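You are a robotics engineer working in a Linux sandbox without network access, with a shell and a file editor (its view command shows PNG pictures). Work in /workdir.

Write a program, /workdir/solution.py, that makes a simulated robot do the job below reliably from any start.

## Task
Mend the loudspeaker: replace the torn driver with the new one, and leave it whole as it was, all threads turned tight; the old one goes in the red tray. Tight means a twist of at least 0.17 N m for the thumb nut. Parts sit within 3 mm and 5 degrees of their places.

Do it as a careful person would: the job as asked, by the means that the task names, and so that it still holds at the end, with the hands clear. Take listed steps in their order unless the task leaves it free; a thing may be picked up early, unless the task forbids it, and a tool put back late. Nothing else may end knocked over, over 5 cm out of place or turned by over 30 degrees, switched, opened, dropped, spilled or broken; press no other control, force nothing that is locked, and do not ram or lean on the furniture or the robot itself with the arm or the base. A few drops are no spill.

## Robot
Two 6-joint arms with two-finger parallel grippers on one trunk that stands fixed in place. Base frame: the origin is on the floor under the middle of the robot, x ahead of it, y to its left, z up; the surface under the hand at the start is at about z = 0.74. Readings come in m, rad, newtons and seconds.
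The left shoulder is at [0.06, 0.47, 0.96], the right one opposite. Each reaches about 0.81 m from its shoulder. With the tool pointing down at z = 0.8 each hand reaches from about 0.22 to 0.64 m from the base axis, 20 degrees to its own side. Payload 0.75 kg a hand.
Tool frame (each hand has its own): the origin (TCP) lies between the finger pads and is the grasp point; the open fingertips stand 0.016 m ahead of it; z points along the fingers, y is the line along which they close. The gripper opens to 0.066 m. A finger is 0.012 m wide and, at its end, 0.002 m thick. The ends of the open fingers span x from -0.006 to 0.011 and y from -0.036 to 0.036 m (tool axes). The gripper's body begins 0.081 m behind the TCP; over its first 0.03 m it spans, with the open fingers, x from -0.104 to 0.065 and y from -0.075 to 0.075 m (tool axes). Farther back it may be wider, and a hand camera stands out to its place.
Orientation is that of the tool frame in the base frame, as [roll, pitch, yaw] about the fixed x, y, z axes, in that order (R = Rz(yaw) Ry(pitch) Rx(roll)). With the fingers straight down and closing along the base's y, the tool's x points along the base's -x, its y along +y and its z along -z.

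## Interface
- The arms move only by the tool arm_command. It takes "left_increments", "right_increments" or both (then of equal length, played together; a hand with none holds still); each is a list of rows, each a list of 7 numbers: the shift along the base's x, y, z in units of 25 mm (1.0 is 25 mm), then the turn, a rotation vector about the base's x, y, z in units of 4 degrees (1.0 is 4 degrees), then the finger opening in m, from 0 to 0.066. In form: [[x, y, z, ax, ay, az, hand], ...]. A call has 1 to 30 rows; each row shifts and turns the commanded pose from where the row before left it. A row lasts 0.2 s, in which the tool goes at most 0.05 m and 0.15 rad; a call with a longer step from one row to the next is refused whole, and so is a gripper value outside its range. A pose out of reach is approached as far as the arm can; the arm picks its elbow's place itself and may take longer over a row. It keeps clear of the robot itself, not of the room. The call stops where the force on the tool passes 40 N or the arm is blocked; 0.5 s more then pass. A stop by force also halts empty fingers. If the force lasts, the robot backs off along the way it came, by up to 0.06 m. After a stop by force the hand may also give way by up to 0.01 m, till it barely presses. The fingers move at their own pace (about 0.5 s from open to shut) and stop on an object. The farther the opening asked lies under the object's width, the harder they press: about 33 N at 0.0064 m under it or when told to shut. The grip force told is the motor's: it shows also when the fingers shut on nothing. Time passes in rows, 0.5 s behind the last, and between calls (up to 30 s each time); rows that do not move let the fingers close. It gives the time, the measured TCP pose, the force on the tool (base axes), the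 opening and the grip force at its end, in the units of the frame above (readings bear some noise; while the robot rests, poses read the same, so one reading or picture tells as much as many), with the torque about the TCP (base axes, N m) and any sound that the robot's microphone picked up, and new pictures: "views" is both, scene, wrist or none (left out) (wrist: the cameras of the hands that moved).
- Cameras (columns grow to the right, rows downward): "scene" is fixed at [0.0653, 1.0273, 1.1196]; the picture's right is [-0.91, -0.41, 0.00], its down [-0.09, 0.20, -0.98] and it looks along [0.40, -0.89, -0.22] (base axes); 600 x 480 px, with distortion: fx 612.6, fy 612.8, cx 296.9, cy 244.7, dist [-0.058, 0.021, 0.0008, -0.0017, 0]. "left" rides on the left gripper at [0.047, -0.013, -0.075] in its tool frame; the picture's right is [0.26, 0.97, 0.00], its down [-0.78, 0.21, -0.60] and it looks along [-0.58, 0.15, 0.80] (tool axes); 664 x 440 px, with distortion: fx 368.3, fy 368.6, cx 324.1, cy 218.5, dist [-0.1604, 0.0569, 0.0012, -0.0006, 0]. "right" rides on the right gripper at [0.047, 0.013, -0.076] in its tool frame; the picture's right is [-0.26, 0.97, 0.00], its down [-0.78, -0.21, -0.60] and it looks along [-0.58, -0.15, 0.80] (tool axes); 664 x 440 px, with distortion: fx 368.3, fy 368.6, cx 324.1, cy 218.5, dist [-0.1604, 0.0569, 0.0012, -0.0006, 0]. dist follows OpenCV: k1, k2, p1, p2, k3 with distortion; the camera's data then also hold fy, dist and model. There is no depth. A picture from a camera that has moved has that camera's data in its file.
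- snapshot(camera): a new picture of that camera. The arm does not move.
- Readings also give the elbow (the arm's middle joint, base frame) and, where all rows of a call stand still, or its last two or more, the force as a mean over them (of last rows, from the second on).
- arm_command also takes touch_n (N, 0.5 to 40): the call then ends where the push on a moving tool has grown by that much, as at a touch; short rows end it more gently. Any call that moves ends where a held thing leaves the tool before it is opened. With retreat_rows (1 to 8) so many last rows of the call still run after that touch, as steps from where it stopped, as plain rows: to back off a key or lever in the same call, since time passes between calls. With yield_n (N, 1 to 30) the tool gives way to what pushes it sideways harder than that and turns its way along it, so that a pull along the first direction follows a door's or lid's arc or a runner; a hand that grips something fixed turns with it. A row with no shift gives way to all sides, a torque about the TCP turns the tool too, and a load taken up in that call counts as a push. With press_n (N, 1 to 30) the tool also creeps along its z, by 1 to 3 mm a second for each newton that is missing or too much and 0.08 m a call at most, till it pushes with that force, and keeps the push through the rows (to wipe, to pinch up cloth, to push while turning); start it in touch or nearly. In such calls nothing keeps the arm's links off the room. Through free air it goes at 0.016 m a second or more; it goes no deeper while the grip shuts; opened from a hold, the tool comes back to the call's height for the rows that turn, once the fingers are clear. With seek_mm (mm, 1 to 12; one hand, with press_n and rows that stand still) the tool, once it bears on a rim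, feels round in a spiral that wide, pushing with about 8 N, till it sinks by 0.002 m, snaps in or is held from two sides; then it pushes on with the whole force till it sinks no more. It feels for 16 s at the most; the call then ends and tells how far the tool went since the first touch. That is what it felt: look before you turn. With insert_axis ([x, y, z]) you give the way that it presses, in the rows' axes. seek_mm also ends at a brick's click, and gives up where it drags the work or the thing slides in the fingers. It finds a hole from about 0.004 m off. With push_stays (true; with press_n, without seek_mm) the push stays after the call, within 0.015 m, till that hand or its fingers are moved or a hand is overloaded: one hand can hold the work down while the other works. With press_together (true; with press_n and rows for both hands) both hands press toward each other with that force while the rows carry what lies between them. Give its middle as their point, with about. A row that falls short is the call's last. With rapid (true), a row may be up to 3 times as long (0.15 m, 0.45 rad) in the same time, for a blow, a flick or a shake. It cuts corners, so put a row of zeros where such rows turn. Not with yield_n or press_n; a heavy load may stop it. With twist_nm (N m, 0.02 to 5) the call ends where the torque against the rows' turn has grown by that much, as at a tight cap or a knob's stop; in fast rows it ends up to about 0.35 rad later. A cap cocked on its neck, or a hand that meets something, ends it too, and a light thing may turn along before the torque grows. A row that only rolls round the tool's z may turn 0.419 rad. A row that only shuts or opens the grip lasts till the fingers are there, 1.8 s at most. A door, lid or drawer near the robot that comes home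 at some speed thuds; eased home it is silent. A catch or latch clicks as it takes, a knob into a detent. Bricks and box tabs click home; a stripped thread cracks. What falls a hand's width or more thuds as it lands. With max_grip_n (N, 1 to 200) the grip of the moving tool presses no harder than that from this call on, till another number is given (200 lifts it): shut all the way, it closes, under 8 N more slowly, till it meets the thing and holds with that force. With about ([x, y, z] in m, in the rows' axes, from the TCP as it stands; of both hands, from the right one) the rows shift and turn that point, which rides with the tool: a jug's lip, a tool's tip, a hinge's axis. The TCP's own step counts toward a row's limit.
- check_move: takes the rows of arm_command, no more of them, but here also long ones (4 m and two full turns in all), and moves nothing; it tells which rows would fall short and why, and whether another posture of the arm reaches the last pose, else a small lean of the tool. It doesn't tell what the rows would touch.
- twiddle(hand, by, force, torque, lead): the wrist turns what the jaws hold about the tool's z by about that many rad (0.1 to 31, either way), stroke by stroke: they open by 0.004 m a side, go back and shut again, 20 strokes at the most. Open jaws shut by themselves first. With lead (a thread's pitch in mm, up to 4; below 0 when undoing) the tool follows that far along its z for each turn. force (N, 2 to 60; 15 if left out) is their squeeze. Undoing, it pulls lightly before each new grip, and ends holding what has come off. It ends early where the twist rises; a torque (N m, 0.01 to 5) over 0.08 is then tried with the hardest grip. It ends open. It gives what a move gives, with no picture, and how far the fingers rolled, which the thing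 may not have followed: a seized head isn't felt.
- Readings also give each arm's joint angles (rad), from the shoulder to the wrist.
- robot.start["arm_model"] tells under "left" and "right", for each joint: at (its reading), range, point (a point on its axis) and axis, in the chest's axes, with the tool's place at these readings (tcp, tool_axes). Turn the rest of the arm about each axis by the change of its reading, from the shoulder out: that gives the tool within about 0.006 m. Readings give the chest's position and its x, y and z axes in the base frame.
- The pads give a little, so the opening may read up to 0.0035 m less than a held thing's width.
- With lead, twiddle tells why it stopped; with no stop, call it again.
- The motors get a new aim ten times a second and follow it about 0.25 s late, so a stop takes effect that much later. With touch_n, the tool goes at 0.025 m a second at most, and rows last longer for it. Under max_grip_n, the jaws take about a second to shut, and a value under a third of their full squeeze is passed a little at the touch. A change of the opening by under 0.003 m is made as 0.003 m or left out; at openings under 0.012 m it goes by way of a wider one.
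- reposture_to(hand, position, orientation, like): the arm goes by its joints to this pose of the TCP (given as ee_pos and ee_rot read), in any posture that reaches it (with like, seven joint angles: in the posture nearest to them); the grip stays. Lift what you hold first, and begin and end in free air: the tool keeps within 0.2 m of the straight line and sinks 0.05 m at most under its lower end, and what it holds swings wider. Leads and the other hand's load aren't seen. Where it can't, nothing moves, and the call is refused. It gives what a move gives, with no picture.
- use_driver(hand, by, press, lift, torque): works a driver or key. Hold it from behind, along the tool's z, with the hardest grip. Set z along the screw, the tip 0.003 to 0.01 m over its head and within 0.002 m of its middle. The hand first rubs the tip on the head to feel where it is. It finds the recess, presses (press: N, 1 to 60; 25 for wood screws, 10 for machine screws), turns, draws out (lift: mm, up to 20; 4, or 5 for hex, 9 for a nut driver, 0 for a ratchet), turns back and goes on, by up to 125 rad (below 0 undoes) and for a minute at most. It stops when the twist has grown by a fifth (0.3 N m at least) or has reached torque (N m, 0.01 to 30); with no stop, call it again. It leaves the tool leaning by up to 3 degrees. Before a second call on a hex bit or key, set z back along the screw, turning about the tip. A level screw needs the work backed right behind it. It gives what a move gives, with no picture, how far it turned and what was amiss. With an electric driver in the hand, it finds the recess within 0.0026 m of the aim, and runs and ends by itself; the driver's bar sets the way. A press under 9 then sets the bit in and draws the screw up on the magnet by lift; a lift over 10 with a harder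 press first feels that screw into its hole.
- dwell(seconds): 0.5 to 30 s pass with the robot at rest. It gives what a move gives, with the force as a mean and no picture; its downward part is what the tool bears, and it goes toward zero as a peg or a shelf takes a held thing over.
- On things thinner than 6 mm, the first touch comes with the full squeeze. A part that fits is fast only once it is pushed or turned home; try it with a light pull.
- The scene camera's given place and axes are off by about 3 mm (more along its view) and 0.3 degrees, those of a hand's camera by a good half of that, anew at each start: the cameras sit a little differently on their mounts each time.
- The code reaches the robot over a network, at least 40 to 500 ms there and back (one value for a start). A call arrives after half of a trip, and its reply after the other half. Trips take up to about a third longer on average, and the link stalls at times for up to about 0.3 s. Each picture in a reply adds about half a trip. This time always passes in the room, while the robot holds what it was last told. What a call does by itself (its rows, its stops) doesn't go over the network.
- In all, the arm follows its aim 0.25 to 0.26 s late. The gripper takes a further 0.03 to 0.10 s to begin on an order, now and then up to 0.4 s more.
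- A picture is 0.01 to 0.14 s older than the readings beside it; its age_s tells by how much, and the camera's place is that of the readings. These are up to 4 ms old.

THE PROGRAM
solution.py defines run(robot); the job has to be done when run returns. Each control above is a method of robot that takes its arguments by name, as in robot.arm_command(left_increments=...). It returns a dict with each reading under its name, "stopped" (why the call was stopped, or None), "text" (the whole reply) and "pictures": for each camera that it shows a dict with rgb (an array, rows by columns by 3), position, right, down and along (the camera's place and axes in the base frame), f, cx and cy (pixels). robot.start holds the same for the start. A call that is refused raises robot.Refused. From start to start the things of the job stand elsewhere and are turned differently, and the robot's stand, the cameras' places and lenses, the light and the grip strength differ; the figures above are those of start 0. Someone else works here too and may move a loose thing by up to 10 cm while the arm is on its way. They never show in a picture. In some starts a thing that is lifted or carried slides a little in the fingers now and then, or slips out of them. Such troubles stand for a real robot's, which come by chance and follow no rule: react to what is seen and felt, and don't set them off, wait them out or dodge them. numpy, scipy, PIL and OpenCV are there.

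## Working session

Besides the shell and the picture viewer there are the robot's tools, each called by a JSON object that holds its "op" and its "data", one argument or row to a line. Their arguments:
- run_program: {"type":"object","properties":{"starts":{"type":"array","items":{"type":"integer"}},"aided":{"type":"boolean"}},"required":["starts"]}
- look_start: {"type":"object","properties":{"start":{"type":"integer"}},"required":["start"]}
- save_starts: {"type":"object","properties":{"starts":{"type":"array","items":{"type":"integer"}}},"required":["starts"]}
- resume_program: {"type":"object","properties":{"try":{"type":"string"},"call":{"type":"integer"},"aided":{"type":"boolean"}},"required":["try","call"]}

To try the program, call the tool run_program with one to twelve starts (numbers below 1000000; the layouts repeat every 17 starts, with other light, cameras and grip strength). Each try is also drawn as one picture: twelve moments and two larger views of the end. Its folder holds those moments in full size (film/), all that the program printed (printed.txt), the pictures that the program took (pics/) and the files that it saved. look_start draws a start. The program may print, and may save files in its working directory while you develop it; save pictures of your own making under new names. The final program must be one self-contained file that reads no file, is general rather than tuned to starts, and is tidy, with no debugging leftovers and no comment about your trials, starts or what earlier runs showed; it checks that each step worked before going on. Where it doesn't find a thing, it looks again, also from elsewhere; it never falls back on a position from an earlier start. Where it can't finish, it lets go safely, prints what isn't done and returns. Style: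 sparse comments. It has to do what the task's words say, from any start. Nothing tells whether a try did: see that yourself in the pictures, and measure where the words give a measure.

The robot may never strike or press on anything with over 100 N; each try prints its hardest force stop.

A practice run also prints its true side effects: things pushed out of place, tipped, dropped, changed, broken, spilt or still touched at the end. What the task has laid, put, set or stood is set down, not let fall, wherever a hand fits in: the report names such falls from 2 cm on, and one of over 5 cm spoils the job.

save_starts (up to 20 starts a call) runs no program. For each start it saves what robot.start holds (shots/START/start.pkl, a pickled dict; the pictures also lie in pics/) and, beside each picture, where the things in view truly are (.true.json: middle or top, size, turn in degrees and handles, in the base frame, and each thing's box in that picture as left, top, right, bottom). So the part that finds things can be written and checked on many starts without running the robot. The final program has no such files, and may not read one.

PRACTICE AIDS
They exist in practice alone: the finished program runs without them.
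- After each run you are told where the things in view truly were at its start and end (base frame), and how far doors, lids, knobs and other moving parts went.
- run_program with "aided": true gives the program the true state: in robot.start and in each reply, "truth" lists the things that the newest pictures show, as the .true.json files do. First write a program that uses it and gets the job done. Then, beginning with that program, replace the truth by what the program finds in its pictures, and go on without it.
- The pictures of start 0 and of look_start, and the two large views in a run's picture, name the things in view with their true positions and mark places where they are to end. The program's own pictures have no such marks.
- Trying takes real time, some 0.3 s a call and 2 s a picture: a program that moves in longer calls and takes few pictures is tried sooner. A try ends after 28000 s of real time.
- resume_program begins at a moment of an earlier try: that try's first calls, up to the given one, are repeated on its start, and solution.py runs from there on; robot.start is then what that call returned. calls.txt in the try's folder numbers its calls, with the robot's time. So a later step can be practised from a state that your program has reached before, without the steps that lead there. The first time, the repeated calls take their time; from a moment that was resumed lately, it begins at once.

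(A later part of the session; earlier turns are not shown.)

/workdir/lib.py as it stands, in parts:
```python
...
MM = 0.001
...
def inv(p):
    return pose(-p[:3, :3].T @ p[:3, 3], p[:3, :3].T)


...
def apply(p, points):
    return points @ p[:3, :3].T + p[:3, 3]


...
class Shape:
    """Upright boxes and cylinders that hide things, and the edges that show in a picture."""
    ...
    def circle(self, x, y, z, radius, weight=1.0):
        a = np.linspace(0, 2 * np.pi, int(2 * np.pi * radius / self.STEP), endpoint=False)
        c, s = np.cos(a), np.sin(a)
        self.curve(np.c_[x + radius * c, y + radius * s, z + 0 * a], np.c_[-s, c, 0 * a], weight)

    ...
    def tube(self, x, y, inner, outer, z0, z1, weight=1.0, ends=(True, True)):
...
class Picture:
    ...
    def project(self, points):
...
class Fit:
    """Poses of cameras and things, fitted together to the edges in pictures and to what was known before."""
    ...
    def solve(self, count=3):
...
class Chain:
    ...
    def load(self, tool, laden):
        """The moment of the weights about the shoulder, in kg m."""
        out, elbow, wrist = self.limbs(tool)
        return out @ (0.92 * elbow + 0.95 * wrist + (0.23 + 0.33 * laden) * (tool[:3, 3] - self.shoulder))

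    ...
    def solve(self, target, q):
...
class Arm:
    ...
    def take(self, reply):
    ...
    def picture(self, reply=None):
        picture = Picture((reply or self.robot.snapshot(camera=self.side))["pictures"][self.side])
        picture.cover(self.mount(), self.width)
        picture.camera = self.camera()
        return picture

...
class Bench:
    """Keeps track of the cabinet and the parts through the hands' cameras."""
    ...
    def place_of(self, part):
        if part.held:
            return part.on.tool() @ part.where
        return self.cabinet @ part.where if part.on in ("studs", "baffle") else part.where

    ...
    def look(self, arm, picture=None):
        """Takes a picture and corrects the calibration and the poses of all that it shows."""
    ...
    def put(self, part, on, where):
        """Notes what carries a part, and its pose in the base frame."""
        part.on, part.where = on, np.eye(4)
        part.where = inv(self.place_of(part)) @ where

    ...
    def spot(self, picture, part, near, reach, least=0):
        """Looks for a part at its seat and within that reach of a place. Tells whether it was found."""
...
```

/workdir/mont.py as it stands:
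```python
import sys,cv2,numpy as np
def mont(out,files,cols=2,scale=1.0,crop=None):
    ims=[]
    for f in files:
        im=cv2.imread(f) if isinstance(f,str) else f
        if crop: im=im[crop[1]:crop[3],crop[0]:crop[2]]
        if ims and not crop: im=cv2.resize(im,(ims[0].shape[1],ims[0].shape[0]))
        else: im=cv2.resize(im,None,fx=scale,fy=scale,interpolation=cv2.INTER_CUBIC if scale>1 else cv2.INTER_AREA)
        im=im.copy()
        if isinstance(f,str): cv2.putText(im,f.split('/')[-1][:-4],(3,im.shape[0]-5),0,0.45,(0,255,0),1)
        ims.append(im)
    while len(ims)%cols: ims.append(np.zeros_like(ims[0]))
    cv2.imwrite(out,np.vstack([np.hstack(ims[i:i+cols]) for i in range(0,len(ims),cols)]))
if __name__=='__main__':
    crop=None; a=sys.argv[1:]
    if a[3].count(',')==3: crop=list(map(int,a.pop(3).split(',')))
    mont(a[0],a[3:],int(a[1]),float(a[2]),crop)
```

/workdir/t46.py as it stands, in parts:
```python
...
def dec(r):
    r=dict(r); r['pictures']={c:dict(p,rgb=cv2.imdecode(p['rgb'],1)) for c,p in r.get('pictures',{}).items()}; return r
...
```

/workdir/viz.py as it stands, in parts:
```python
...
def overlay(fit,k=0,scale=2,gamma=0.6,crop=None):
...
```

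```bash
cd /workdir && cut -c1-230 runs/049_start56/log.txt | grep -v "^      miss\|corr" | head -120
```

```text
resume /workdir/runs/044_start56/ck_drop60.pkl
===== 0 take_off_nut left nut
  #61 t178 arm_ l n3 d[ 0.7 -1.6  8. ] r1  -> [367.8  23.  931.2] F[ 0.8 -1.  -1.5] T[-0.12, -0.03, -0.04] w36.7 g0
  look #62 l 2.3s cab 0.72/334 jump [ 0.19  0.00 -0.11 |  -0.36   0.14  -0.18] ls:0.48/14 gg:0.80/676 td:0.78/272 rt:0.59/128
  #63 t181 repo l n1 d[0 0 0] r0  -> [366.8  22.  932.3] F[-1.1 -0.7  0.8] T[0.03, -0.01, 0.0] w36.7 g0
  #64 t183 arm_ l n4 d[-17.2  14.5  13.7] r9  -> [350.4  37.1 933.7] F[ 3.5 -4.4  0.1] T[-0.09, -0.06, 0.02] w65.8 g0
  look #65 l 2.7s cab 0.67/317 jump [-0.02 -0.03 -0.09 |  -0.08   0.00   0.45] rn:0.81/69 ls:0.48/21 rs:0.49/17 gg:0.79/1001 td:0.80/447 rt:0.62/176
  #66 t189 arm_ l n4 d[-36.6  32.1   6.8] r1  -> [313.7  69.1 943.3] F[ 3.2 -4.8 -0.6] T[0.1, 0.05, -0.05] w65.8 g0
  look #67 l 3.1s cab 0.72/391 jump [-0.03 -0.16 -0.12 |  -0.12   0.11   0.34] rn:0.80/59 ls:0.64/22 rs:0.60/7 gg:0.80/811 td:0.73/394 rt:0.64/266
  #68 t196 arm_ l n5 d[-93.1   7.2  -3.6] r10  -> [222.1  77.4 943.6] F[ 2.7 -4.1 -0.7] T[0.08, 0.05, 0.01] w65.8 g0
  look #69 l 2.1s cab 0.75/228 jump [-0.03 -0.19 -0.07 |   0.22   0.31   0.41] rn:0.79/24 rs:0.88/8 gg:0.77/490 td:0.71/289
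  #70 t199 repo l n1 d[0 0 0] r0  -> [ 270.   398.1 1020.3] F[ 2.8 -0.9  0.5] T[-0.02, -0.11, 0.03] w65.8 g0
  #71 t202 arm_ r n10 d[ 33.7 233.3 -80.6] r30  -> [ 308.  -177.8  939.6] F[-1.7 -1.1 -0.1] T[-0.04, 0.05, 0.01] w66.0 g0
  look #72 r 3.1s cab 0.67/332 jump [ 0.16 -0.03  0.02 |   0.25  -0.59  -0.26] rn:0.71/77 ls:0.50/11 rs:0.62/22 gg:0.72/703 td:0.66/380 nd:0.65/253
  #73 t214 repo r n1 d[0 0 0] r0  -> [ 277.4 -403.6 1019.3] F[1.8 1.2 0.7] T[0.05, -0.09, -0.02] w66.0 g0
  #74 t216 arm_ l n8 d[  37.  -178.6  -75.9] r25  -> [303.2 226.1 942.4] F[-2.1  1.6 -0.1] T[0.05, 0.02, 0.0] w65.8 g0
  look #75 l 3.1s cab 0.69/150 jump [-0.26 -0.12 -0.12 |  -0.61  -0.87   1.46] ls:0.59/20 gg:0.80/251 td:0.73/124 rt:0.61/422
  #76 t230 repo l n1 d[0 0 0] r0  -> [303.5 223.6 942.7] F[-2.6  1.5 -2.1] T[-0.02, -0.05, -0.01] w65.8 g0
  #77 t233 arm_ l n8 d[ 117.3 -156.9    1.6] r6  -> [421.5  68.5 942.7] F[-3.8  4.6 -1.4] T[-0.05, -0.08, 0.01] w65.8 g0
  look #78 l 2.2s cab 0.75/338 jump [-0.01  0.03 -0.01 |  -0.29  -0.04  -0.00] ls:0.59/19 gg:0.77/373 td:0.77/262 rt:0.61/83
  #79 t241 repo l n1 d[0 0 0] r0  -> [ 268.7  396.6 1020.9] F[ 2.2 -0.4  1. ] T[0.03, 0.02, -0.03] w65.8 g0
  #80 t243 arm_ r n6 d[ 26.8  70.3 -83.5] r9  -> [ 301.1 -334.5  937. ] F[-0.1 -0.2  1.8] T[-0.06, 0.06, 0.0] w66.0 g0
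  look #81 r 3.0s cab 0.72/55 jump [ 0.10  0.02  0.15 |  -1.07   0.67   0.32] nd:0.73/508
  #82 t246 repo r n1 d[0 0 0] r0  -> [ 276.9 -402.7 1019. ] F[ 0.5  0.2 -2.7] T[0.01, -0.07, 0.01] w66.0 g0
  #83 t248 arm_ l n5 d[ 26.9 -22.5 -79.7] r1  -> [294.5 375.1 944.4] F[ 1.5 -0.1  0.4] T[0.0, 0.08, 0.01] w65.8 g0
  look #84 l 1.8s cab 0.00/0 jump [ 0.00 -0.00 -0.00 |   0.00  -0.00   0.00] 
    seek #84 left nut 0.50 12 [-70.54  5.25 148.48 | 489.19 292.04 745.66] tilt 50 moved [-5.52 -4.76  0.01 |   1.85  -2.27  -0.00]
    seek #84 left nut 0.48 11 [-77.04  6.33 160.20 | 488.68 293.47 747.17] tilt 52 moved [ 4.60 -3.63 -0.00 |   0.01   1.68  -0.01]
    seek #84 left nut 0.54 13 [-61.14  7.90 142.70 | 486.88 291.44 746.25] tilt 46 moved [-6.66 -9.73 -0.00 |   1.30  -0.83   0.25]
    seek #84 left nut 0.58 15 [117.27 22.15 -114.08 | 491.85 296.73 751.39] tilt 92 moved [-1.42  1.58  0.01 |   0.80   0.26   0.49]
    seek #84 left nut 0.45 7 [126.77  6.39 -121.61 | 492.44 294.17 750.65] tilt 92 moved [-5.92  2.38  0.04 |   1.54  -2.04   0.52]
    seek #84 left nut 0.58 15 [116.25 21.98 -114.97 | 490.95 296.96 752.01] tilt 91 moved [-1.42  0.63  0.00 |   0.18  -0.02  -0.79]
    seek #84 left nut 0.49 13 [52.40 116.19 -24.91 | 475.10 296.57 758.00] tilt 125 moved [-2.79  0.55 -0.00 |  -0.33  -1.76  -0.27]
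    seek #84 left nut 0.45 9 [-8.42 117.44  2.66 | 474.32 294.63 758.50] tilt 118 moved [ 3.34 -7.21 -0.00 |  -1.29  -1.92   0.23]
    seek #84 left nut 0.43 8 [-8.62 118.25  2.99 | 475.50 294.53 757.55] tilt 119 moved [ 2.99 -6.41  0.05 |  -0.21  -0.80   0.34]
    seek #84 left nut 0.41 7 [-0.00 -179.84 -0.32 | 489.18 290.66 752.33] tilt 180 moved [-0.20  0.16  0.00 |   0.56   0.71   1.06]
  #85 t268 repo l n1 d[0 0 0] r0  -> [293.6 375.5 942.2] F[0.3 0.  1.1] T[0.04, 0.11, 0.03] w65.8 g0
  #86 t271 arm_ l n8 d[189.1 -77.1  -7.3] r5  -> [479.8 300.1 929.4] F[-4.3  0.8 -1.5] T[-0.08, -0.1, -0.01] w65.8 g0
  look #87 l 1.9s cab 0.00/0 jump [ 0.00 -0.00 -0.00 |   0.00  -0.00  -0.00] rt:0.54/158
    seek #87 left nut 0.52 12 [-62.04  7.05 142.82 | 487.26 291.55 746.12] tilt 46 moved [-7.49 -9.30 -0.02 |   1.42  -1.38   0.19]
    seek #87 left nut 0.52 12 [-61.36  7.66 142.75 | 487.15 291.45 746.01] tilt 46 moved [-6.89 -9.64 -0.00 |   1.52  -1.17   0.13]
    seek #87 left nut 0.54 13 [-60.79  8.93 142.37 | 486.91 291.20 745.94] tilt 46 moved [-5.80 -9.73  0.02 |   1.61  -0.99   0.15]
    seek #87 left nut 0.58 15 [116.37 21.89 -114.98 | 491.20 296.87 751.77] tilt 91 moved [-1.32  0.69  0.00 |   0.41   0.21  -0.22]
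    seek #87 left nut 0.45 8 [126.02  7.86 -120.88 | 492.61 294.38 750.50] tilt 92 moved [-7.32  2.38  0.03 |   1.69  -1.03   1.31]
    seek #87 left nut 0.46 8 [125.89  8.09 -120.80 | 492.58 294.43 750.50] tilt 92 moved [-7.53  2.36  0.03 |   1.69  -0.80   1.42]
    seek #87 left nut 0.50 14 [52.36 116.24 -24.77 | 475.54 296.37 757.71] tilt 126 moved [-2.90  0.60  0.00 |   0.19  -1.54  -0.50]
    seek #87 left nut 0.42 8 [-9.16 119.94  3.46 | 474.33 294.06 758.30] tilt 120 moved [ 2.39 -4.71 -0.01 |  -1.00   0.41   0.17]
    seek #87 left nut 0.43 8 [-8.67 117.03  3.29 | 474.49 294.18 758.08] tilt 117 moved [ 2.78 -7.64  0.02 |  -1.05   0.54   0.62]
    seek #87 left nut 0.41 7 [ 0.00 179.83 -0.07 | 485.33 291.84 755.24] tilt 180 moved [ 0.04 -0.17  0.00 |  -1.38  -1.61  -1.85]
    seek #87 left nut 0.41 6 [-0.00 179.69 -0.17 | 490.97 290.24 750.83] tilt 180 moved [ 0.11 -0.31 -0.00 |   2.35  -0.08   2.56]
--- grasp left nut left cost 54 lean 90 rel -0 heading -159 gap 7.2 slack 151 load 0.75 4.4s
--- grasp left nut left cost 54 lean 90 rel -0 heading -159 gap 7.2 slack 151 load 0.75 4.2s
  #88 t298 arm_ l n30 d[-2.3 -3.7 66.8] r108  -> [481.4 296.6 983.4] F[-0.2 -0.2 -2.2] T[-0.05, -0.08, -0.03] w40.7 g0
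  #89 t301 arm_ l n9 d[-0.4 -1.1 14.9] r30  -> [ 482.7  296.3 1000.2] F[-0.3 -0.1 -1.3] T[-0.04, -0.05, -0.03] w40.7 g0
  look #90 l 2.0s cab 0.71/34 jump [ 0.00 -0.00 -0.00 |  -0.00  -0.00   0.00] 
  #91 t305 arm_ l n8 d[   0.6   -2.2 -216.9] r2  -> [481.9 294.3 799.2] F[ 0.9 -0.5  0.5] T[0.0, 0.06, 0.01] w40.7 g0
  look #92 l 2.4s cab 0.00/0 jump [-0.00 -0.00  0.00 |   0.00  -0.00   0.00] ln:0.38/144 rt:0.57/222
RECOVER left nut astray [116.37 21.89 -114.98 | 491.20 296.87 751.77] tilt 91
     TRUTH thumb nut [0.479, 0.294, 0.753] -70.0 90
     TRUTH thumb nut [0.41, -0.113, 0.888] -93.0 0
     TRUTH loudspeaker cabinet [0.414, -0.046, 0.816] -93.0 0
PRINT Trying again, as the left nut is not where it should be
  #93 t308 arm_ l n3 d[4.8 1.1 7.7] r1  -> [481.1 294.5 798.8] F[-1.1  0.   0. ] T[-0.03, 0.05, 0.0] w36.7 g0
  #94 t311 arm_ l n11 d[ -2.8  -0.1 139.9] r1  -> [481.1 296.2 929.7] F[ 1.  -0.5 -2.2] T[-0.04, -0.05, 0.03] w36.7 g0
  look #95 l 2.2s cab 0.80/16 jump [ 0.00 -0.00 -0.00 |  -0.00   0.00   0.00] rt:0.57/307
  #96 t319 arm_ l n30 d[-46.4   8.7   3.3] r105  -> [440.7 303.8 939. ] F[ 2.9 -1.3 -0.9] T[-0.01, -0.04, -0.02] w65.8 g0
  #97 t322 arm_ l n10 d[-13.6   2.4   2.5] r33  -> [426.4 306.6 942.7] F[ 2.5 -1.8 -0.2] T[0.01, 0.07, 0.0] w65.8 g0
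  look #98 l 2.2s cab 0.19/1 jump [-0.00  0.00 -0.00 |   0.00  -0.00   0.00] rt:0.56/191
  #99 t345 arm_ l n5 d[-98.7   7.2  -4.8] r5  -> [327.6 313.5 943.1] F[ 2.7 -1.2 -0.2] T[0.03, 0.11, 0.03] w65.8 g0
  look #100 l 2.8s cab 0.00/0 jump [-0.00  0.00  0.00 |   0.00  -0.00   0.00] rt:0.59/398
    seek #100 left nut 0.45 8 [-65.81  6.99 149.26 | 488.35 291.75 745.45] tilt 47 moved [-3.53 -7.81 -0.05 |   1.64  -0.82  -0.66]
    seek #100 left nut 0.49 10 [-60.62  5.51 151.52 | 487.84 292.04 744.63] tilt 43 moved [-4.01 -11.84  0.02 |   3.06  -1.59  -0.07]
    seek #100 left nut 0.52 12 [-61.22  6.18 158.98 | 487.11 292.54 745.29] tilt 42 moved [ 0.58 -12.84  0.08 |   2.63  -0.46   0.47]
    seek #100 left nut 0.57 15 [115.96 25.08 -112.11 | 490.41 298.06 752.72] tilt 92 moved [ 5.69  1.96  0.00 |  -0.53   1.72   0.11]
    seek #100 left nut 0.56 13 [119.65 18.82 -115.55 | 491.86 296.57 751.11] tilt 92 moved [-8.02  1.98  0.01 |   1.08  -1.62   0.73]
    seek #100 left nut 0.56 13 [119.74 18.66 -115.64 | 491.80 296.53 751.19] tilt 92 moved [-7.86  1.98  0.02 |   1.00  -2.46   0.15]
    seek #100 left nut 0.46 11 [-0.69 121.98  1.37 | 474.31 294.19 758.21] tilt 122 moved [-1.26 -3.01  0.01 |  -0.40   0.01  -0.53]
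    seek #100 left nut 0.40 5 [-56.99 103.52 33.24 | 476.10 287.80 756.34] tilt 115 moved [ 4.34 -9.55 -0.03 |   0.49   1.80   1.46]
    seek #100 left nut 0.43 8 [-57.18 106.09 30.58 | 476.12 288.24 756.66] tilt 118 moved [ 5.92 -6.82  0.16 |   0.58   0.93   0.76]
    seek #100 left nut 0.40 7 [-0.01 179.13  0.62 | 485.62 292.63 753.80] tilt 179 moved [-0.40 -0.87 -0.01 |  -0.27   1.60  -0.42]
    seek #100 left nut 0.40 5 [-0.02 178.68 -0.46 | 481.29 293.86 757.45] tilt 179 moved [ 0.29 -1.32 -0.02 |  -2.92  -3.31  -4.06]
  #101 t369 repo l n1 d[0 0 0] r0  -> [324.9 311.6 942.9] F[ 2.5 -0.9 -0.4] T[0.09, 0.06, -0.01] w65.8 g0
  #102 t371 arm_ l n7 d[158.7 -10.4 -13.4] r5  -> [480.9 300.4 928.1] F[-3.8  1.8 -0.5] T[-0.03, -0.08, 0.0] w65.8 g0
  look #103 l 2.1s cab 0.00/0 jump [ 0.00  0.00 -0.00 |  -0.00  -0.00   0.00] rt:0.62/131
    seek #103 left nut 0.43 9 [-88.75 61.35 81.07 | 480.10 280.38 752.37] tilt 95 moved [-0.72  5.20  0.01 |  -0.18  -0.05   1.85]
    seek #103 left nut 0.49 10 [-60.34  5.76 151.54 | 488.22 291.94 744.03] tilt 43 moved [-3.80 -12.00  0.06 |   3.83   0.38  -0.02]
    seek #103 left nut 0.48 9 [-62.84  4.29 151.36 | 488.49 292.23 744.44] tilt 45 moved [-5.23 -10.49  0.01 |   3.39   0.05   0.08]
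    seek #103 left nut 0.45 8 [-64.04  4.85 150.75 | 487.54 292.33 746.13] tilt 46 moved [-4.96 -9.52  0.00 |   0.76  -0.94  -0.73]
    seek #103 left nut 0.56 13 [119.46 18.87 -115.64 | 491.13 296.67 751.98] tilt 92 moved [-8.10  1.84  0.02 |   0.21  -1.67  -1.02]
    seek #103 left nut 0.56 13 [119.40 18.94 -115.62 | 491.11 296.68 751.99] tilt 92 moved [-8.17  1.83  0.02 |   0.20  -1.68  -1.00]
    seek #103 left nut 0.57 15 [116.11 24.83 -112.27 | 490.55 297.97 752.56] tilt 92 moved [ 5.95  1.95  0.01 |  -0.37   0.29  -0.51]
    seek #103 left nut 0.45 11 [-0.68 122.06  1.33 | 474.25 294.19 758.24] tilt 122 moved [-1.23 -2.93  0.01 |  -0.38  -0.69  -0.62]
    seek #103 left nut 0.46 11 [-0.67 121.94  1.33 | 474.31 294.20 758.21] tilt 122 moved [-1.22 -3.05  0.01 |  -0.35  -0.55  -0.61]
    seek #103 left nut 0.46 12 [-0.92 122.19  1.80 | 474.19 294.22 758.39] tilt 122 moved [-1.66 -2.80  0.01 |  -0.51  -0.72  -0.69]
    seek #103 left nut 0.40 6 [-0.00 -179.76 -0.25 | 489.43 292.27 750.76] tilt 180 moved [-0.16  0.24  0.00 |   3.35  -2.58   2.63]
--- grasp left nut left cost 53 lean 90 rel -0 heading -156 gap 7.8 slack 154 load 0.74 4.6s
--- grasp left nut left cost 53 lean 90 rel -0 heading -156 gap 7.8 slack 154 load 0.74 4.6s
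  #104 t401 arm_ l n30 d[-2.4 -5.2 66.5] r106  -> [479.6 297.4 984.1] F[ 0.  -0.1 -2.3] T[-0.05, -0.06, -0.02] w40.7 g0
  #105 t404 arm_ l n9 d[-0.8 -1.  14.8] r29  -> [480.4 296.1 998.6] F[ 0.   0.9 -1.6] T[-0.04, -0.09, -0.02] w40.7 g0
  look #106 l 1.9s cab 0.79/12 jump [ 0.00 -0.00 -0.00 |   0.00  -0.00   0.00] 
  #107 t407 arm_ l n8 d[   1.    -0.9 -216. ] r2  -> [479.2 294.3 799.3] F[-0.1 -0.2  1.3] T[0.0, 0.07, 0.02] w40.7 g0
  look #108 l 2.3s cab 0.00/0 jump [ 0.00  0.00 -0.00 |   0.00  -0.00   0.00] ln:0.37/147 rt:0.55/210
RECOVER left nut astray [116.11 24.83 -112.27 | 490.55 297.97 752.56] tilt 92
     TRUTH thumb nut [0.479, 0.294, 0.753] -70.0 90
     TRUTH thumb nut [0.41, -0.113, 0.888] -93.0 0
     TRUTH loudspeaker cabinet [0.414, -0.046, 0.816] -93.0 0
PRINT Trying again, as the left nut is not where it should be
     TRUTH thumb nut [0.479, 0.294, 0.753] -70.0 90
     TRUTH thumb nut [0.41, -0.113, 0.888] -93.0 0
     TRUTH loudspeaker cabinet [0.414, -0.046, 0.816] -93.0 0
=== CHECKPOINT 0 at call 108, wall 441 {'arm_command': 167, 'snapshot': 37, 'reposture_to': 96}
PRINT DONE
```

```bash
cd /workdir && python3 mont.py v/m.png 2 0.8 runs/049_start56/ov/0087.jpg runs/049_start56/ov/0090.jpg runs/049_start56/ov/0092.jpg runs/049_start56/ov/0108.jpg
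```

```text
(no output)
```

View /workdir/v/m.png

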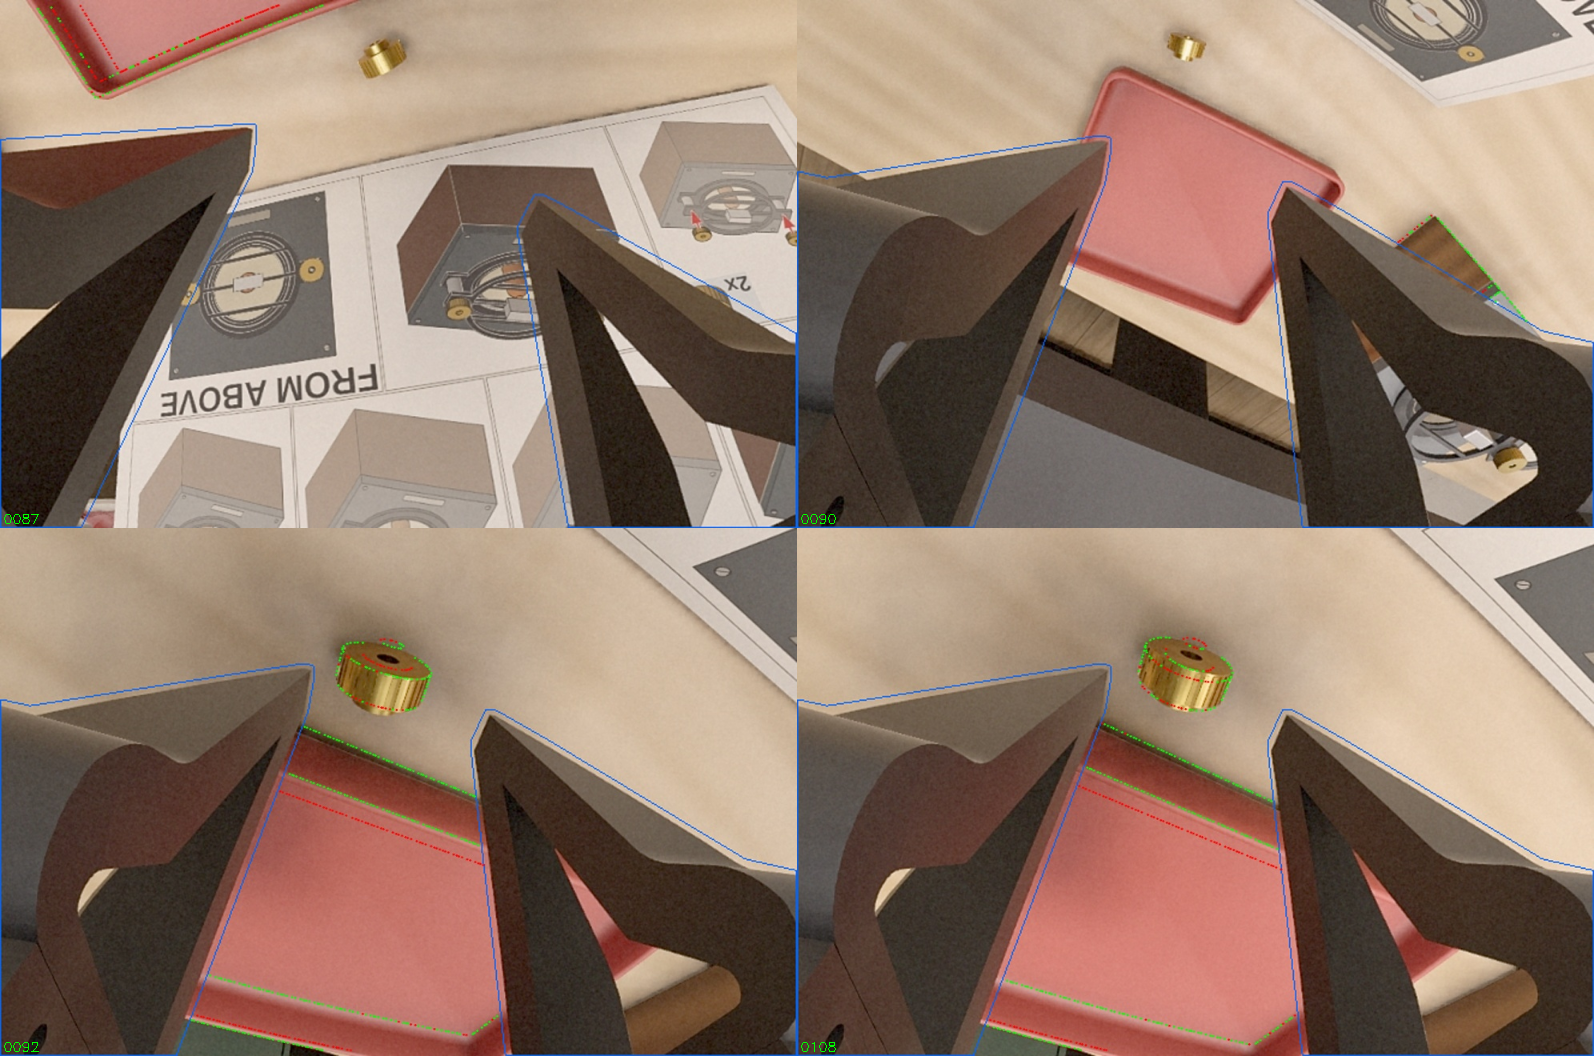

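```bash
cd /workdir && cat t46.py; cat rr.py; cat viz.py
```

```text
# offline test of spot on the pictures after drops
import sys,pickle,time,types; sys.path.insert(0,'/workdir')
from viz import *
import lib
from rr import load
def dec(r):
    r=dict(r); r['pictures']={c:dict(p,rgb=cv2.imdecode(p['rgb'],1)) for c,p in r.get('pictures',{}).items()}; return r
def fresh(b):
    new=Job(types.SimpleNamespace(start=pickle.load(open('/workdir/shots/0/start.pkl','rb'))))
    for p,q in zip(b.parts,new.parts): p.shape=q.shape
def test(run,ck,name,calls,base=0):
    n,b=pickle.load(open(f'runs/{run}/ck_{ck}.pkl','rb')); fresh(b); L=load(run); part=next(p for p in b.parts if p.name==name)
    b.put(part,'lost',b.place_of(part)); out=[]
    for i in range(n+1,max(calls)+1):
        nm,k,r=L[i-base]
        if nm=='snapshot':
            if k['camera']=='scene': continue
            arm=b.arms[k['camera']=='right']; p=b.look(arm,arm.picture(dec(r)))
            if i in calls:
                log=[]; old=lib.Bench.seek
                def seek(self,*a): x=old(self,*a); log.append(x); return x
                lib.Bench.seek=seek; t=time.time()
                d=apply(p.camera,unit(np.array([0,-.25,1]))); o=p.camera[:3,3]; 
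                near=o+(d-o)*calls[i]; ok=b.spot(p,part,near,0.4 if 'nut' in name else 0.16); lib.Bench.seek=old
                T=[t_ for t_ in r['truth'] if name.split()[-1] in t_['name'] and 'centre' in t_]
                out.append(f'{run} #{i} {name} {ok} {part.on} {time.time()-t:.0f}s  truth '+' '.join(f"{(apply(inv(b.cabinet),np.array(t_['centre']))/MM).round()}t{t_['tilt']}" for t_ in T))
                for s,e,w in sorted(log,key=lambda x:-x[1])[:4]: out.append(f'     {s:.2f} {e:.0f} {(apply(inv(b.cabinet)@w,part.hold)/MM).round()} t{tilt_of(w)/DEG:.0f}'+' taken'*(not b.vacant(part,w)))
                b.put(part,'lost',b.place_of(part))
        else:
            h=k.get('hand') or next((x[:-11] for x in k if x.endswith('_increments')),None)
            if h: b.arms[h=='right'].take(r)
    return '\n'.join(out)
CASES=[('044_start48','drop94','left nut',{96:.15,99:.17}),('044_start48','drop208','left sleeve',{214:.17}),('044_start49','drop129','right nut',{134:.17,136:.3,138:.3,140:.3}),
('044_start49','drop392','right sleeve',{394:.15,397:.17}),('044_start50','drop195','left sleeve',{200:.17}),('044_start57','drop182','left sleeve',{188:.17}),
('044_start51','drop137','guard',{142:.17}),('044_start54','drop292','torn driver',{298:.17}),('044_start55','drop526','left nut',{531:.17}),('044_start52','drop253','right sleeve',{256:.17,257:.17,258:.17,259:.17}),
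('044_start56','drop60','left nut',{65:.17,72:.3,75:.3}),('044_start47','drop465','right nut',{469:.17,470:.17,471:.17})]
def one(c):
    try: return test(*c)
    except Exception as e:
        import traceback; return str(c)+traceback.format_exc()
if __name__=='__main__':
    from multiprocessing import Pool
    C=[CASES[int(i)] for i in sys.argv[1:]] or CASES
    with Pool(2) as P:
        for o in P.imap(one,C): print(o,flush=True)
import pickle,numpy as np
np.set_printoptions(precision=1,suppress=True,linewidth=150)
def load(run):
    h=open(f'/workdir/runs/{run}/rec.pkl','rb'); recs=[]
    while True:
        try: recs.append(pickle.load(h))
        except Exception: return recs
from lib import *
import pickle
from mont import mont
np.set_printoptions(suppress=True,linewidth=200,precision=3)
def overlay(fit,k=0,scale=2,gamma=0.6,crop=None):
    pic,cam,_=fit.views[k]
    im=(255*(pic.rgb[:,:,::-1]/255.)**gamma).astype(np.uint8); 
    cs,_=cv2.findContours(pic.covered,cv2.RETR_LIST,cv2.CHAIN_APPROX_NONE); im=im.copy(); cv2.drawContours(im,cs,-1,(255,100,0),1)
    im=cv2.resize(im,None,fx=scale,fy=scale,interpolation=cv2.INTER_CUBIC)
    for c,n,o in fit.outlines():
        if o.picture is not pic: continue
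        o.search(3); m,a=o.misses(fit.between(c,n),1.0)
        for (u,v),g in zip(o.pixels,a):
            cv2.circle(im,(int(((u+.5)*scale-.5)*16),int(((v+.5)*scale-.5)*16)),12 if scale<3 else 18,(0,255,0) if g>0.25 else (0,0,255),-1,cv2.LINE_AA,4)
    if crop: im=im[int(crop[1]*scale):int(crop[3]*scale),int(crop[0]*scale):int(crop[2]*scale)]
    return im
def tool(r,h): return pose(r[h+'_ee_pos'],Rotation.from_euler('xyz',r[h+'_ee_rot']).as_matrix())
def f6(T): v=six_of(T); return '[%5.2f %5.2f %5.2f | %6.2f %6.2f %6.2f]'%(*(v[:3]/DEG),*(v[3:]/MM))
def heat(views,curve,A,B,occl=True):
    """views: (pic, part_in_camera, occluders); curve(a,b)->(points,tangents) in mm"""
    H=np.zeros((len(B),len(A))); N=H.copy()
    pts=[[curve(a,b) for a in A] for b in B]
    P=np.array([[c[0] for c in row] for row in pts])*MM; Tn=np.array([[c[1] for c in row] for row in pts])
    sh=P.shape[:3]; P=P.reshape(-1,3); Tn=Tn.reshape(-1,3)
    for pic,T,oc in views:
        Pc=apply(T,P); px=pic.project(Pc); n=unit(pic.project(Pc+Tn@T[:3,:3].T*1e-4)-px)[:,::-1]*[1,-1]
        ok=pic.shows(Pc)
        for s,w in oc:
            l=inv(w); ok[ok]=~s.hides(l[:3,3],apply(l,Pc[ok]))
        def smp(q): 
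            q=q.reshape(sh[0]*sh[1],sh[2],2); return pic.sample(pic.soft,q)
        g=(np.sqrt(((smp(px+.5*n)-smp(px-.5*n))**2).mean(2))/(smp(px+2*n)+smp(px-2*n)).mean(2)*2).reshape(-1); g=g/(g+.15)
        H+=(g*ok).reshape(sh).sum(2); N+=ok.reshape(sh).sum(2)
    return H/(N+0.02*N.max()+1e-9)
def peaks(H,A,B,n=10):
    from scipy.ndimage import maximum_filter,gaussian_filter
    H=gaussian_filter(H,0.7); m=(H==maximum_filter(H,5)); idx=sorted(zip(-H[m],*np.nonzero(m)))[:n]
    return ' '.join('(%.1f,%.1f:%.2f)'%(A[j],B[i],-v) for v,i,j in sorted(idx,key=lambda t:t[2]))
def ring(r,z,x=0,y=0,n=40):
    a=np.linspace(0,2*np.pi,n,endpoint=False)+.03; return np.c_[x+r*np.cos(a),y+r*np.sin(a),z+0*a],np.c_[-np.sin(a),np.cos(a),0*a]
def seg(a,b,n=10):
    a=np.array(a,float);b=np.array(b,float); return np.linspace(a,b,n),np.tile(unit(b-a),(n,1))
```

```bash
cd /workdir && cat > t50.py <<'E'
# lying nut: which attitude wins, for different nut shapes
import sys,pickle,time,types; sys.path.insert(0,'/workdir')
from viz import *
import lib
from rr import load
from t46 import dec
def shape(kind):
    s = Shape(20)
    s.tube(0, 0, 3.3, 12.4, 13.5, 14, ends=(False, True))
    s.tube(0, 0, 3.3, 12.8, 4.7, 13.5, ends=(True, False))
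    if kind==0: s.tube(0, 0, 3.3, 7, 0, 4.7, weight=0)
    else:
        s.tube(0, 0, 0, 7, 0, 4.7, weight=kind, ends=(True,False)); s.solids[-1]=s.solids[-1][:3]+(np.array([0,0,3.3])*MM,)
    s.circle(0, 0, 4.7, 7.1, 2.0)
    s.circle(0, 0, 0, 3.3, 2.0)
    return s
def test(kind):
    n,b=pickle.load(open('runs/044_start56/ck_drop60.pkl','rb')); L=load('049_start56'); part=b.nuts[0]
    b.put(part,'lost',b.place_of(part)); out=[]; ims=[]
    for p in b.nuts: p.shape=shape(kind)
    for i in range(61,109):
        nm,k,r=L[i-60]
        if nm=='snapshot':
            arm=b.arms[k['camera']=='right']
            if i in (84,87,90,92,100,103,108) or i<70: p=b.look(arm,arm.picture(dec(r)))
            if i in (84,87,90,92,100,103,108):
                log=[]; old=lib.Bench.seek; solve=lib.Fit.solve; last=[None]
                def keep(self,*a): last[0]=self; return solve(self,*a)
                lib.Fit.solve=keep
                def seek(self,*a): x=old(self,*a); log.append((*x,last[0])); return x
                lib.Bench.seek=seek
                ok=b.spot(p,part,np.array([.482,.294,.75]),0.03); lib.Bench.seek=old; lib.Fit.solve=solve
                out.append(f'kind {kind} #{i} {ok}')
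                log.sort(key=lambda x:-x[1])
                for s,e,w,f in log[:4]: out.append(f'     {s:.2f} {e:.0f} {(apply(w,Z*.007)/MM).round()} axis {w[:3,2].round(2)}')
                u,v=p.project(apply(inv(p.camera),apply(log[0][2],Z*.007))[None])[0]
                ims.append(overlay(log[0][3],scale=4,crop=(max(u-50,0),max(v-50,0),max(u-50,0)+100,max(v-50,0)+100))[:396,:396])
                b.put(part,'lost',b.place_of(part))
        else:
            h=k.get('hand') or next((x[:-11] for x in k if x.endswith('_increments')),None)
            if h: b.arms[h=='right'].take(r)
    return '\n'.join(out),np.hstack([ims[j] for j in (0,1,2,3)])
if __name__=='__main__':
    from multiprocessing import Pool
    with Pool(2) as P:
        R=P.map(test,[0,1.5])
    for o,_ in R: print(o)
    cv2.imwrite('v/m.png',np.vstack([r[1] for r in R]))
E
nproc; time python3 t50.py
```

```text
2
kind 0 #84 True
     0.57 14 [485. 293. 751.] axis [-0.9 -0.3 -0. ]
     0.57 13 [485. 293. 751.] axis [-0.9 -0.3 -0. ]
     0.53 13 [482. 292. 751.] axis [-0.7  0.3  0.7]
     0.47 10 [483. 293. 751.] axis [-0.8  0.1  0.6]
kind 0 #87 False
     0.37 5 [484. 295. 747.] axis [-0.  0.  1.]
     0.37 5 [484. 295. 747.] axis [-0.  0.  1.]
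     0.37 4 [484. 295. 747.] axis [-0.  0.  1.]
     0.35 3 [484. 295. 751.] axis [-0.8 -0.2  0.5]
kind 0 #90 False
     0.42 5 [474. 291. 753.] axis [ 0.3 -0.9  0. ]
     0.35 3 [474. 291. 747.] axis [0. 0. 1.]
     0.33 3 [474. 291. 753.] axis [ 0.3 -0.9  0. ]
     0.34 2 [481. 293. 745.] axis [0. 0. 1.]
kind 0 #92 True
     0.47 18 [479. 294. 754.] axis [ 0.9  0.3 -0. ]
     0.37 6 [478. 293. 745.] axis [ 0.  0. -1.]
     0.36 5 [478. 293. 745.] axis [ 0.  0. -1.]
     0.34 1 [477. 289. 753.] axis [-0.4  0.7 -0.6]
kind 0 #100 True
     0.56 13 [485. 294. 752.] axis [-0.9 -0.3 -0. ]
     0.56 13 [485. 294. 751.] axis [-0.9 -0.3 -0. ]
     0.56 13 [485. 294. 751.] axis [-0.9 -0.3 -0. ]
     0.48 13 [480. 294. 755.] axis [ 0.9  0.  -0.5]
kind 0 #103 False
     0.35 3 [478. 293. 747.] axis [-0.  0. -1.]
     0.36 3 [485. 294. 747.] axis [-0.  0.  1.]
     0.34 3 [478. 293. 747.] axis [-0.  0. -1.]
     0.34 2 [484. 295. 752.] axis [ 0.1 -0.8  0.6]
kind 0 #108 False
     0.35 3 [476. 288. 752.] axis [ 0.3 -1.   0.1]
     0.35 3 [476. 288. 751.] axis [ 0.3 -1.   0.1]
     0.00 0 [417.  20. 888.] axis [0. 0. 1.]
     0.33 -0 [477. 288. 754.] axis [-0.3  0.7 -0.7]
kind 1.5 #84 True
     0.61 18 [483. 294. 753.] axis [-0.9 -0.4  0. ]
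     0.60 18 [483. 294. 753.] axis [-0.9 -0.4  0. ]
     0.60 18 [485. 293. 751.] axis [-0.9 -0.4 -0. ]
     0.48 11 [483. 293. 751.] axis [-0.8  0.1  0.6]
kind 1.5 #87 True
     0.51 9 [480. 294. 750.] axis [0.9 0.4 0.2]
     0.40 8 [481. 288. 753.] axis [ 0.2 -1.   0.1]
     0.37 5 [484. 295. 747.] axis [-0.  0.  1.]
     0.37 5 [484. 295. 747.] axis [-0.  0.  1.]
kind 1.5 #90 True
     0.52 19 [479. 287. 752.] axis [ 0.4 -0.9  0. ]
     0.42 8 [479. 287. 752.] axis [ 0.4 -0.9  0.1]
     0.37 4 [476. 296. 745.] axis [-0.  0. -1.]
     0.36 4 [476. 292. 748.] axis [-0. -0. -1.]
kind 1.5 #92 False
     0.36 4 [478. 292. 744.] axis [ 0.  0. -1.]
     0.35 3 [475. 292. 751.] axis [ 0.3 -1.  -0. ]
     0.35 2 [478. 293. 745.] axis [ 0.1  0.  -1. ]
     0.35 2 [477. 290. 755.] axis [-0.3 -0.8 -0.6]
kind 1.5 #100 True
     0.59 16 [484. 294. 751.] axis [-0.9 -0.3 -0. ]
     0.59 16 [484. 294. 751.] axis [-0.9 -0.3 -0. ]
     0.58 16 [483. 295. 753.] axis [-0.9 -0.4 -0. ]
     0.48 16 [480. 294. 755.] axis [ 0.9  0.1 -0.5]
kind 1.5 #103 False
     0.36 3 [481. 295. 753.] axis [ 0.6 -0.6 -0.5]
     0.34 2 [485. 294. 747.] axis [-0.  0.  1.]
     0.33 2 [484. 295. 751.] axis [-0.8 -0.3  0.6]
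     0.34 2 [478. 293. 747.] axis [ 0. -0. -1.]
kind 1.5 #108 False
     0.40 12 [481. 291. 749.] axis [-0.2  0.8 -0.6]
     0.40 12 [477. 287. 753.] axis [ 0.4 -0.9  0.1]
     0.35 0 [476. 286. 749.] axis [ 0.4 -0.9  0.2]
     0.00 0 [417.  20. 888.] axis [0. 0. 1.]
real	0m36.963s
user	1m11.066s
sys	0m0.625s
```

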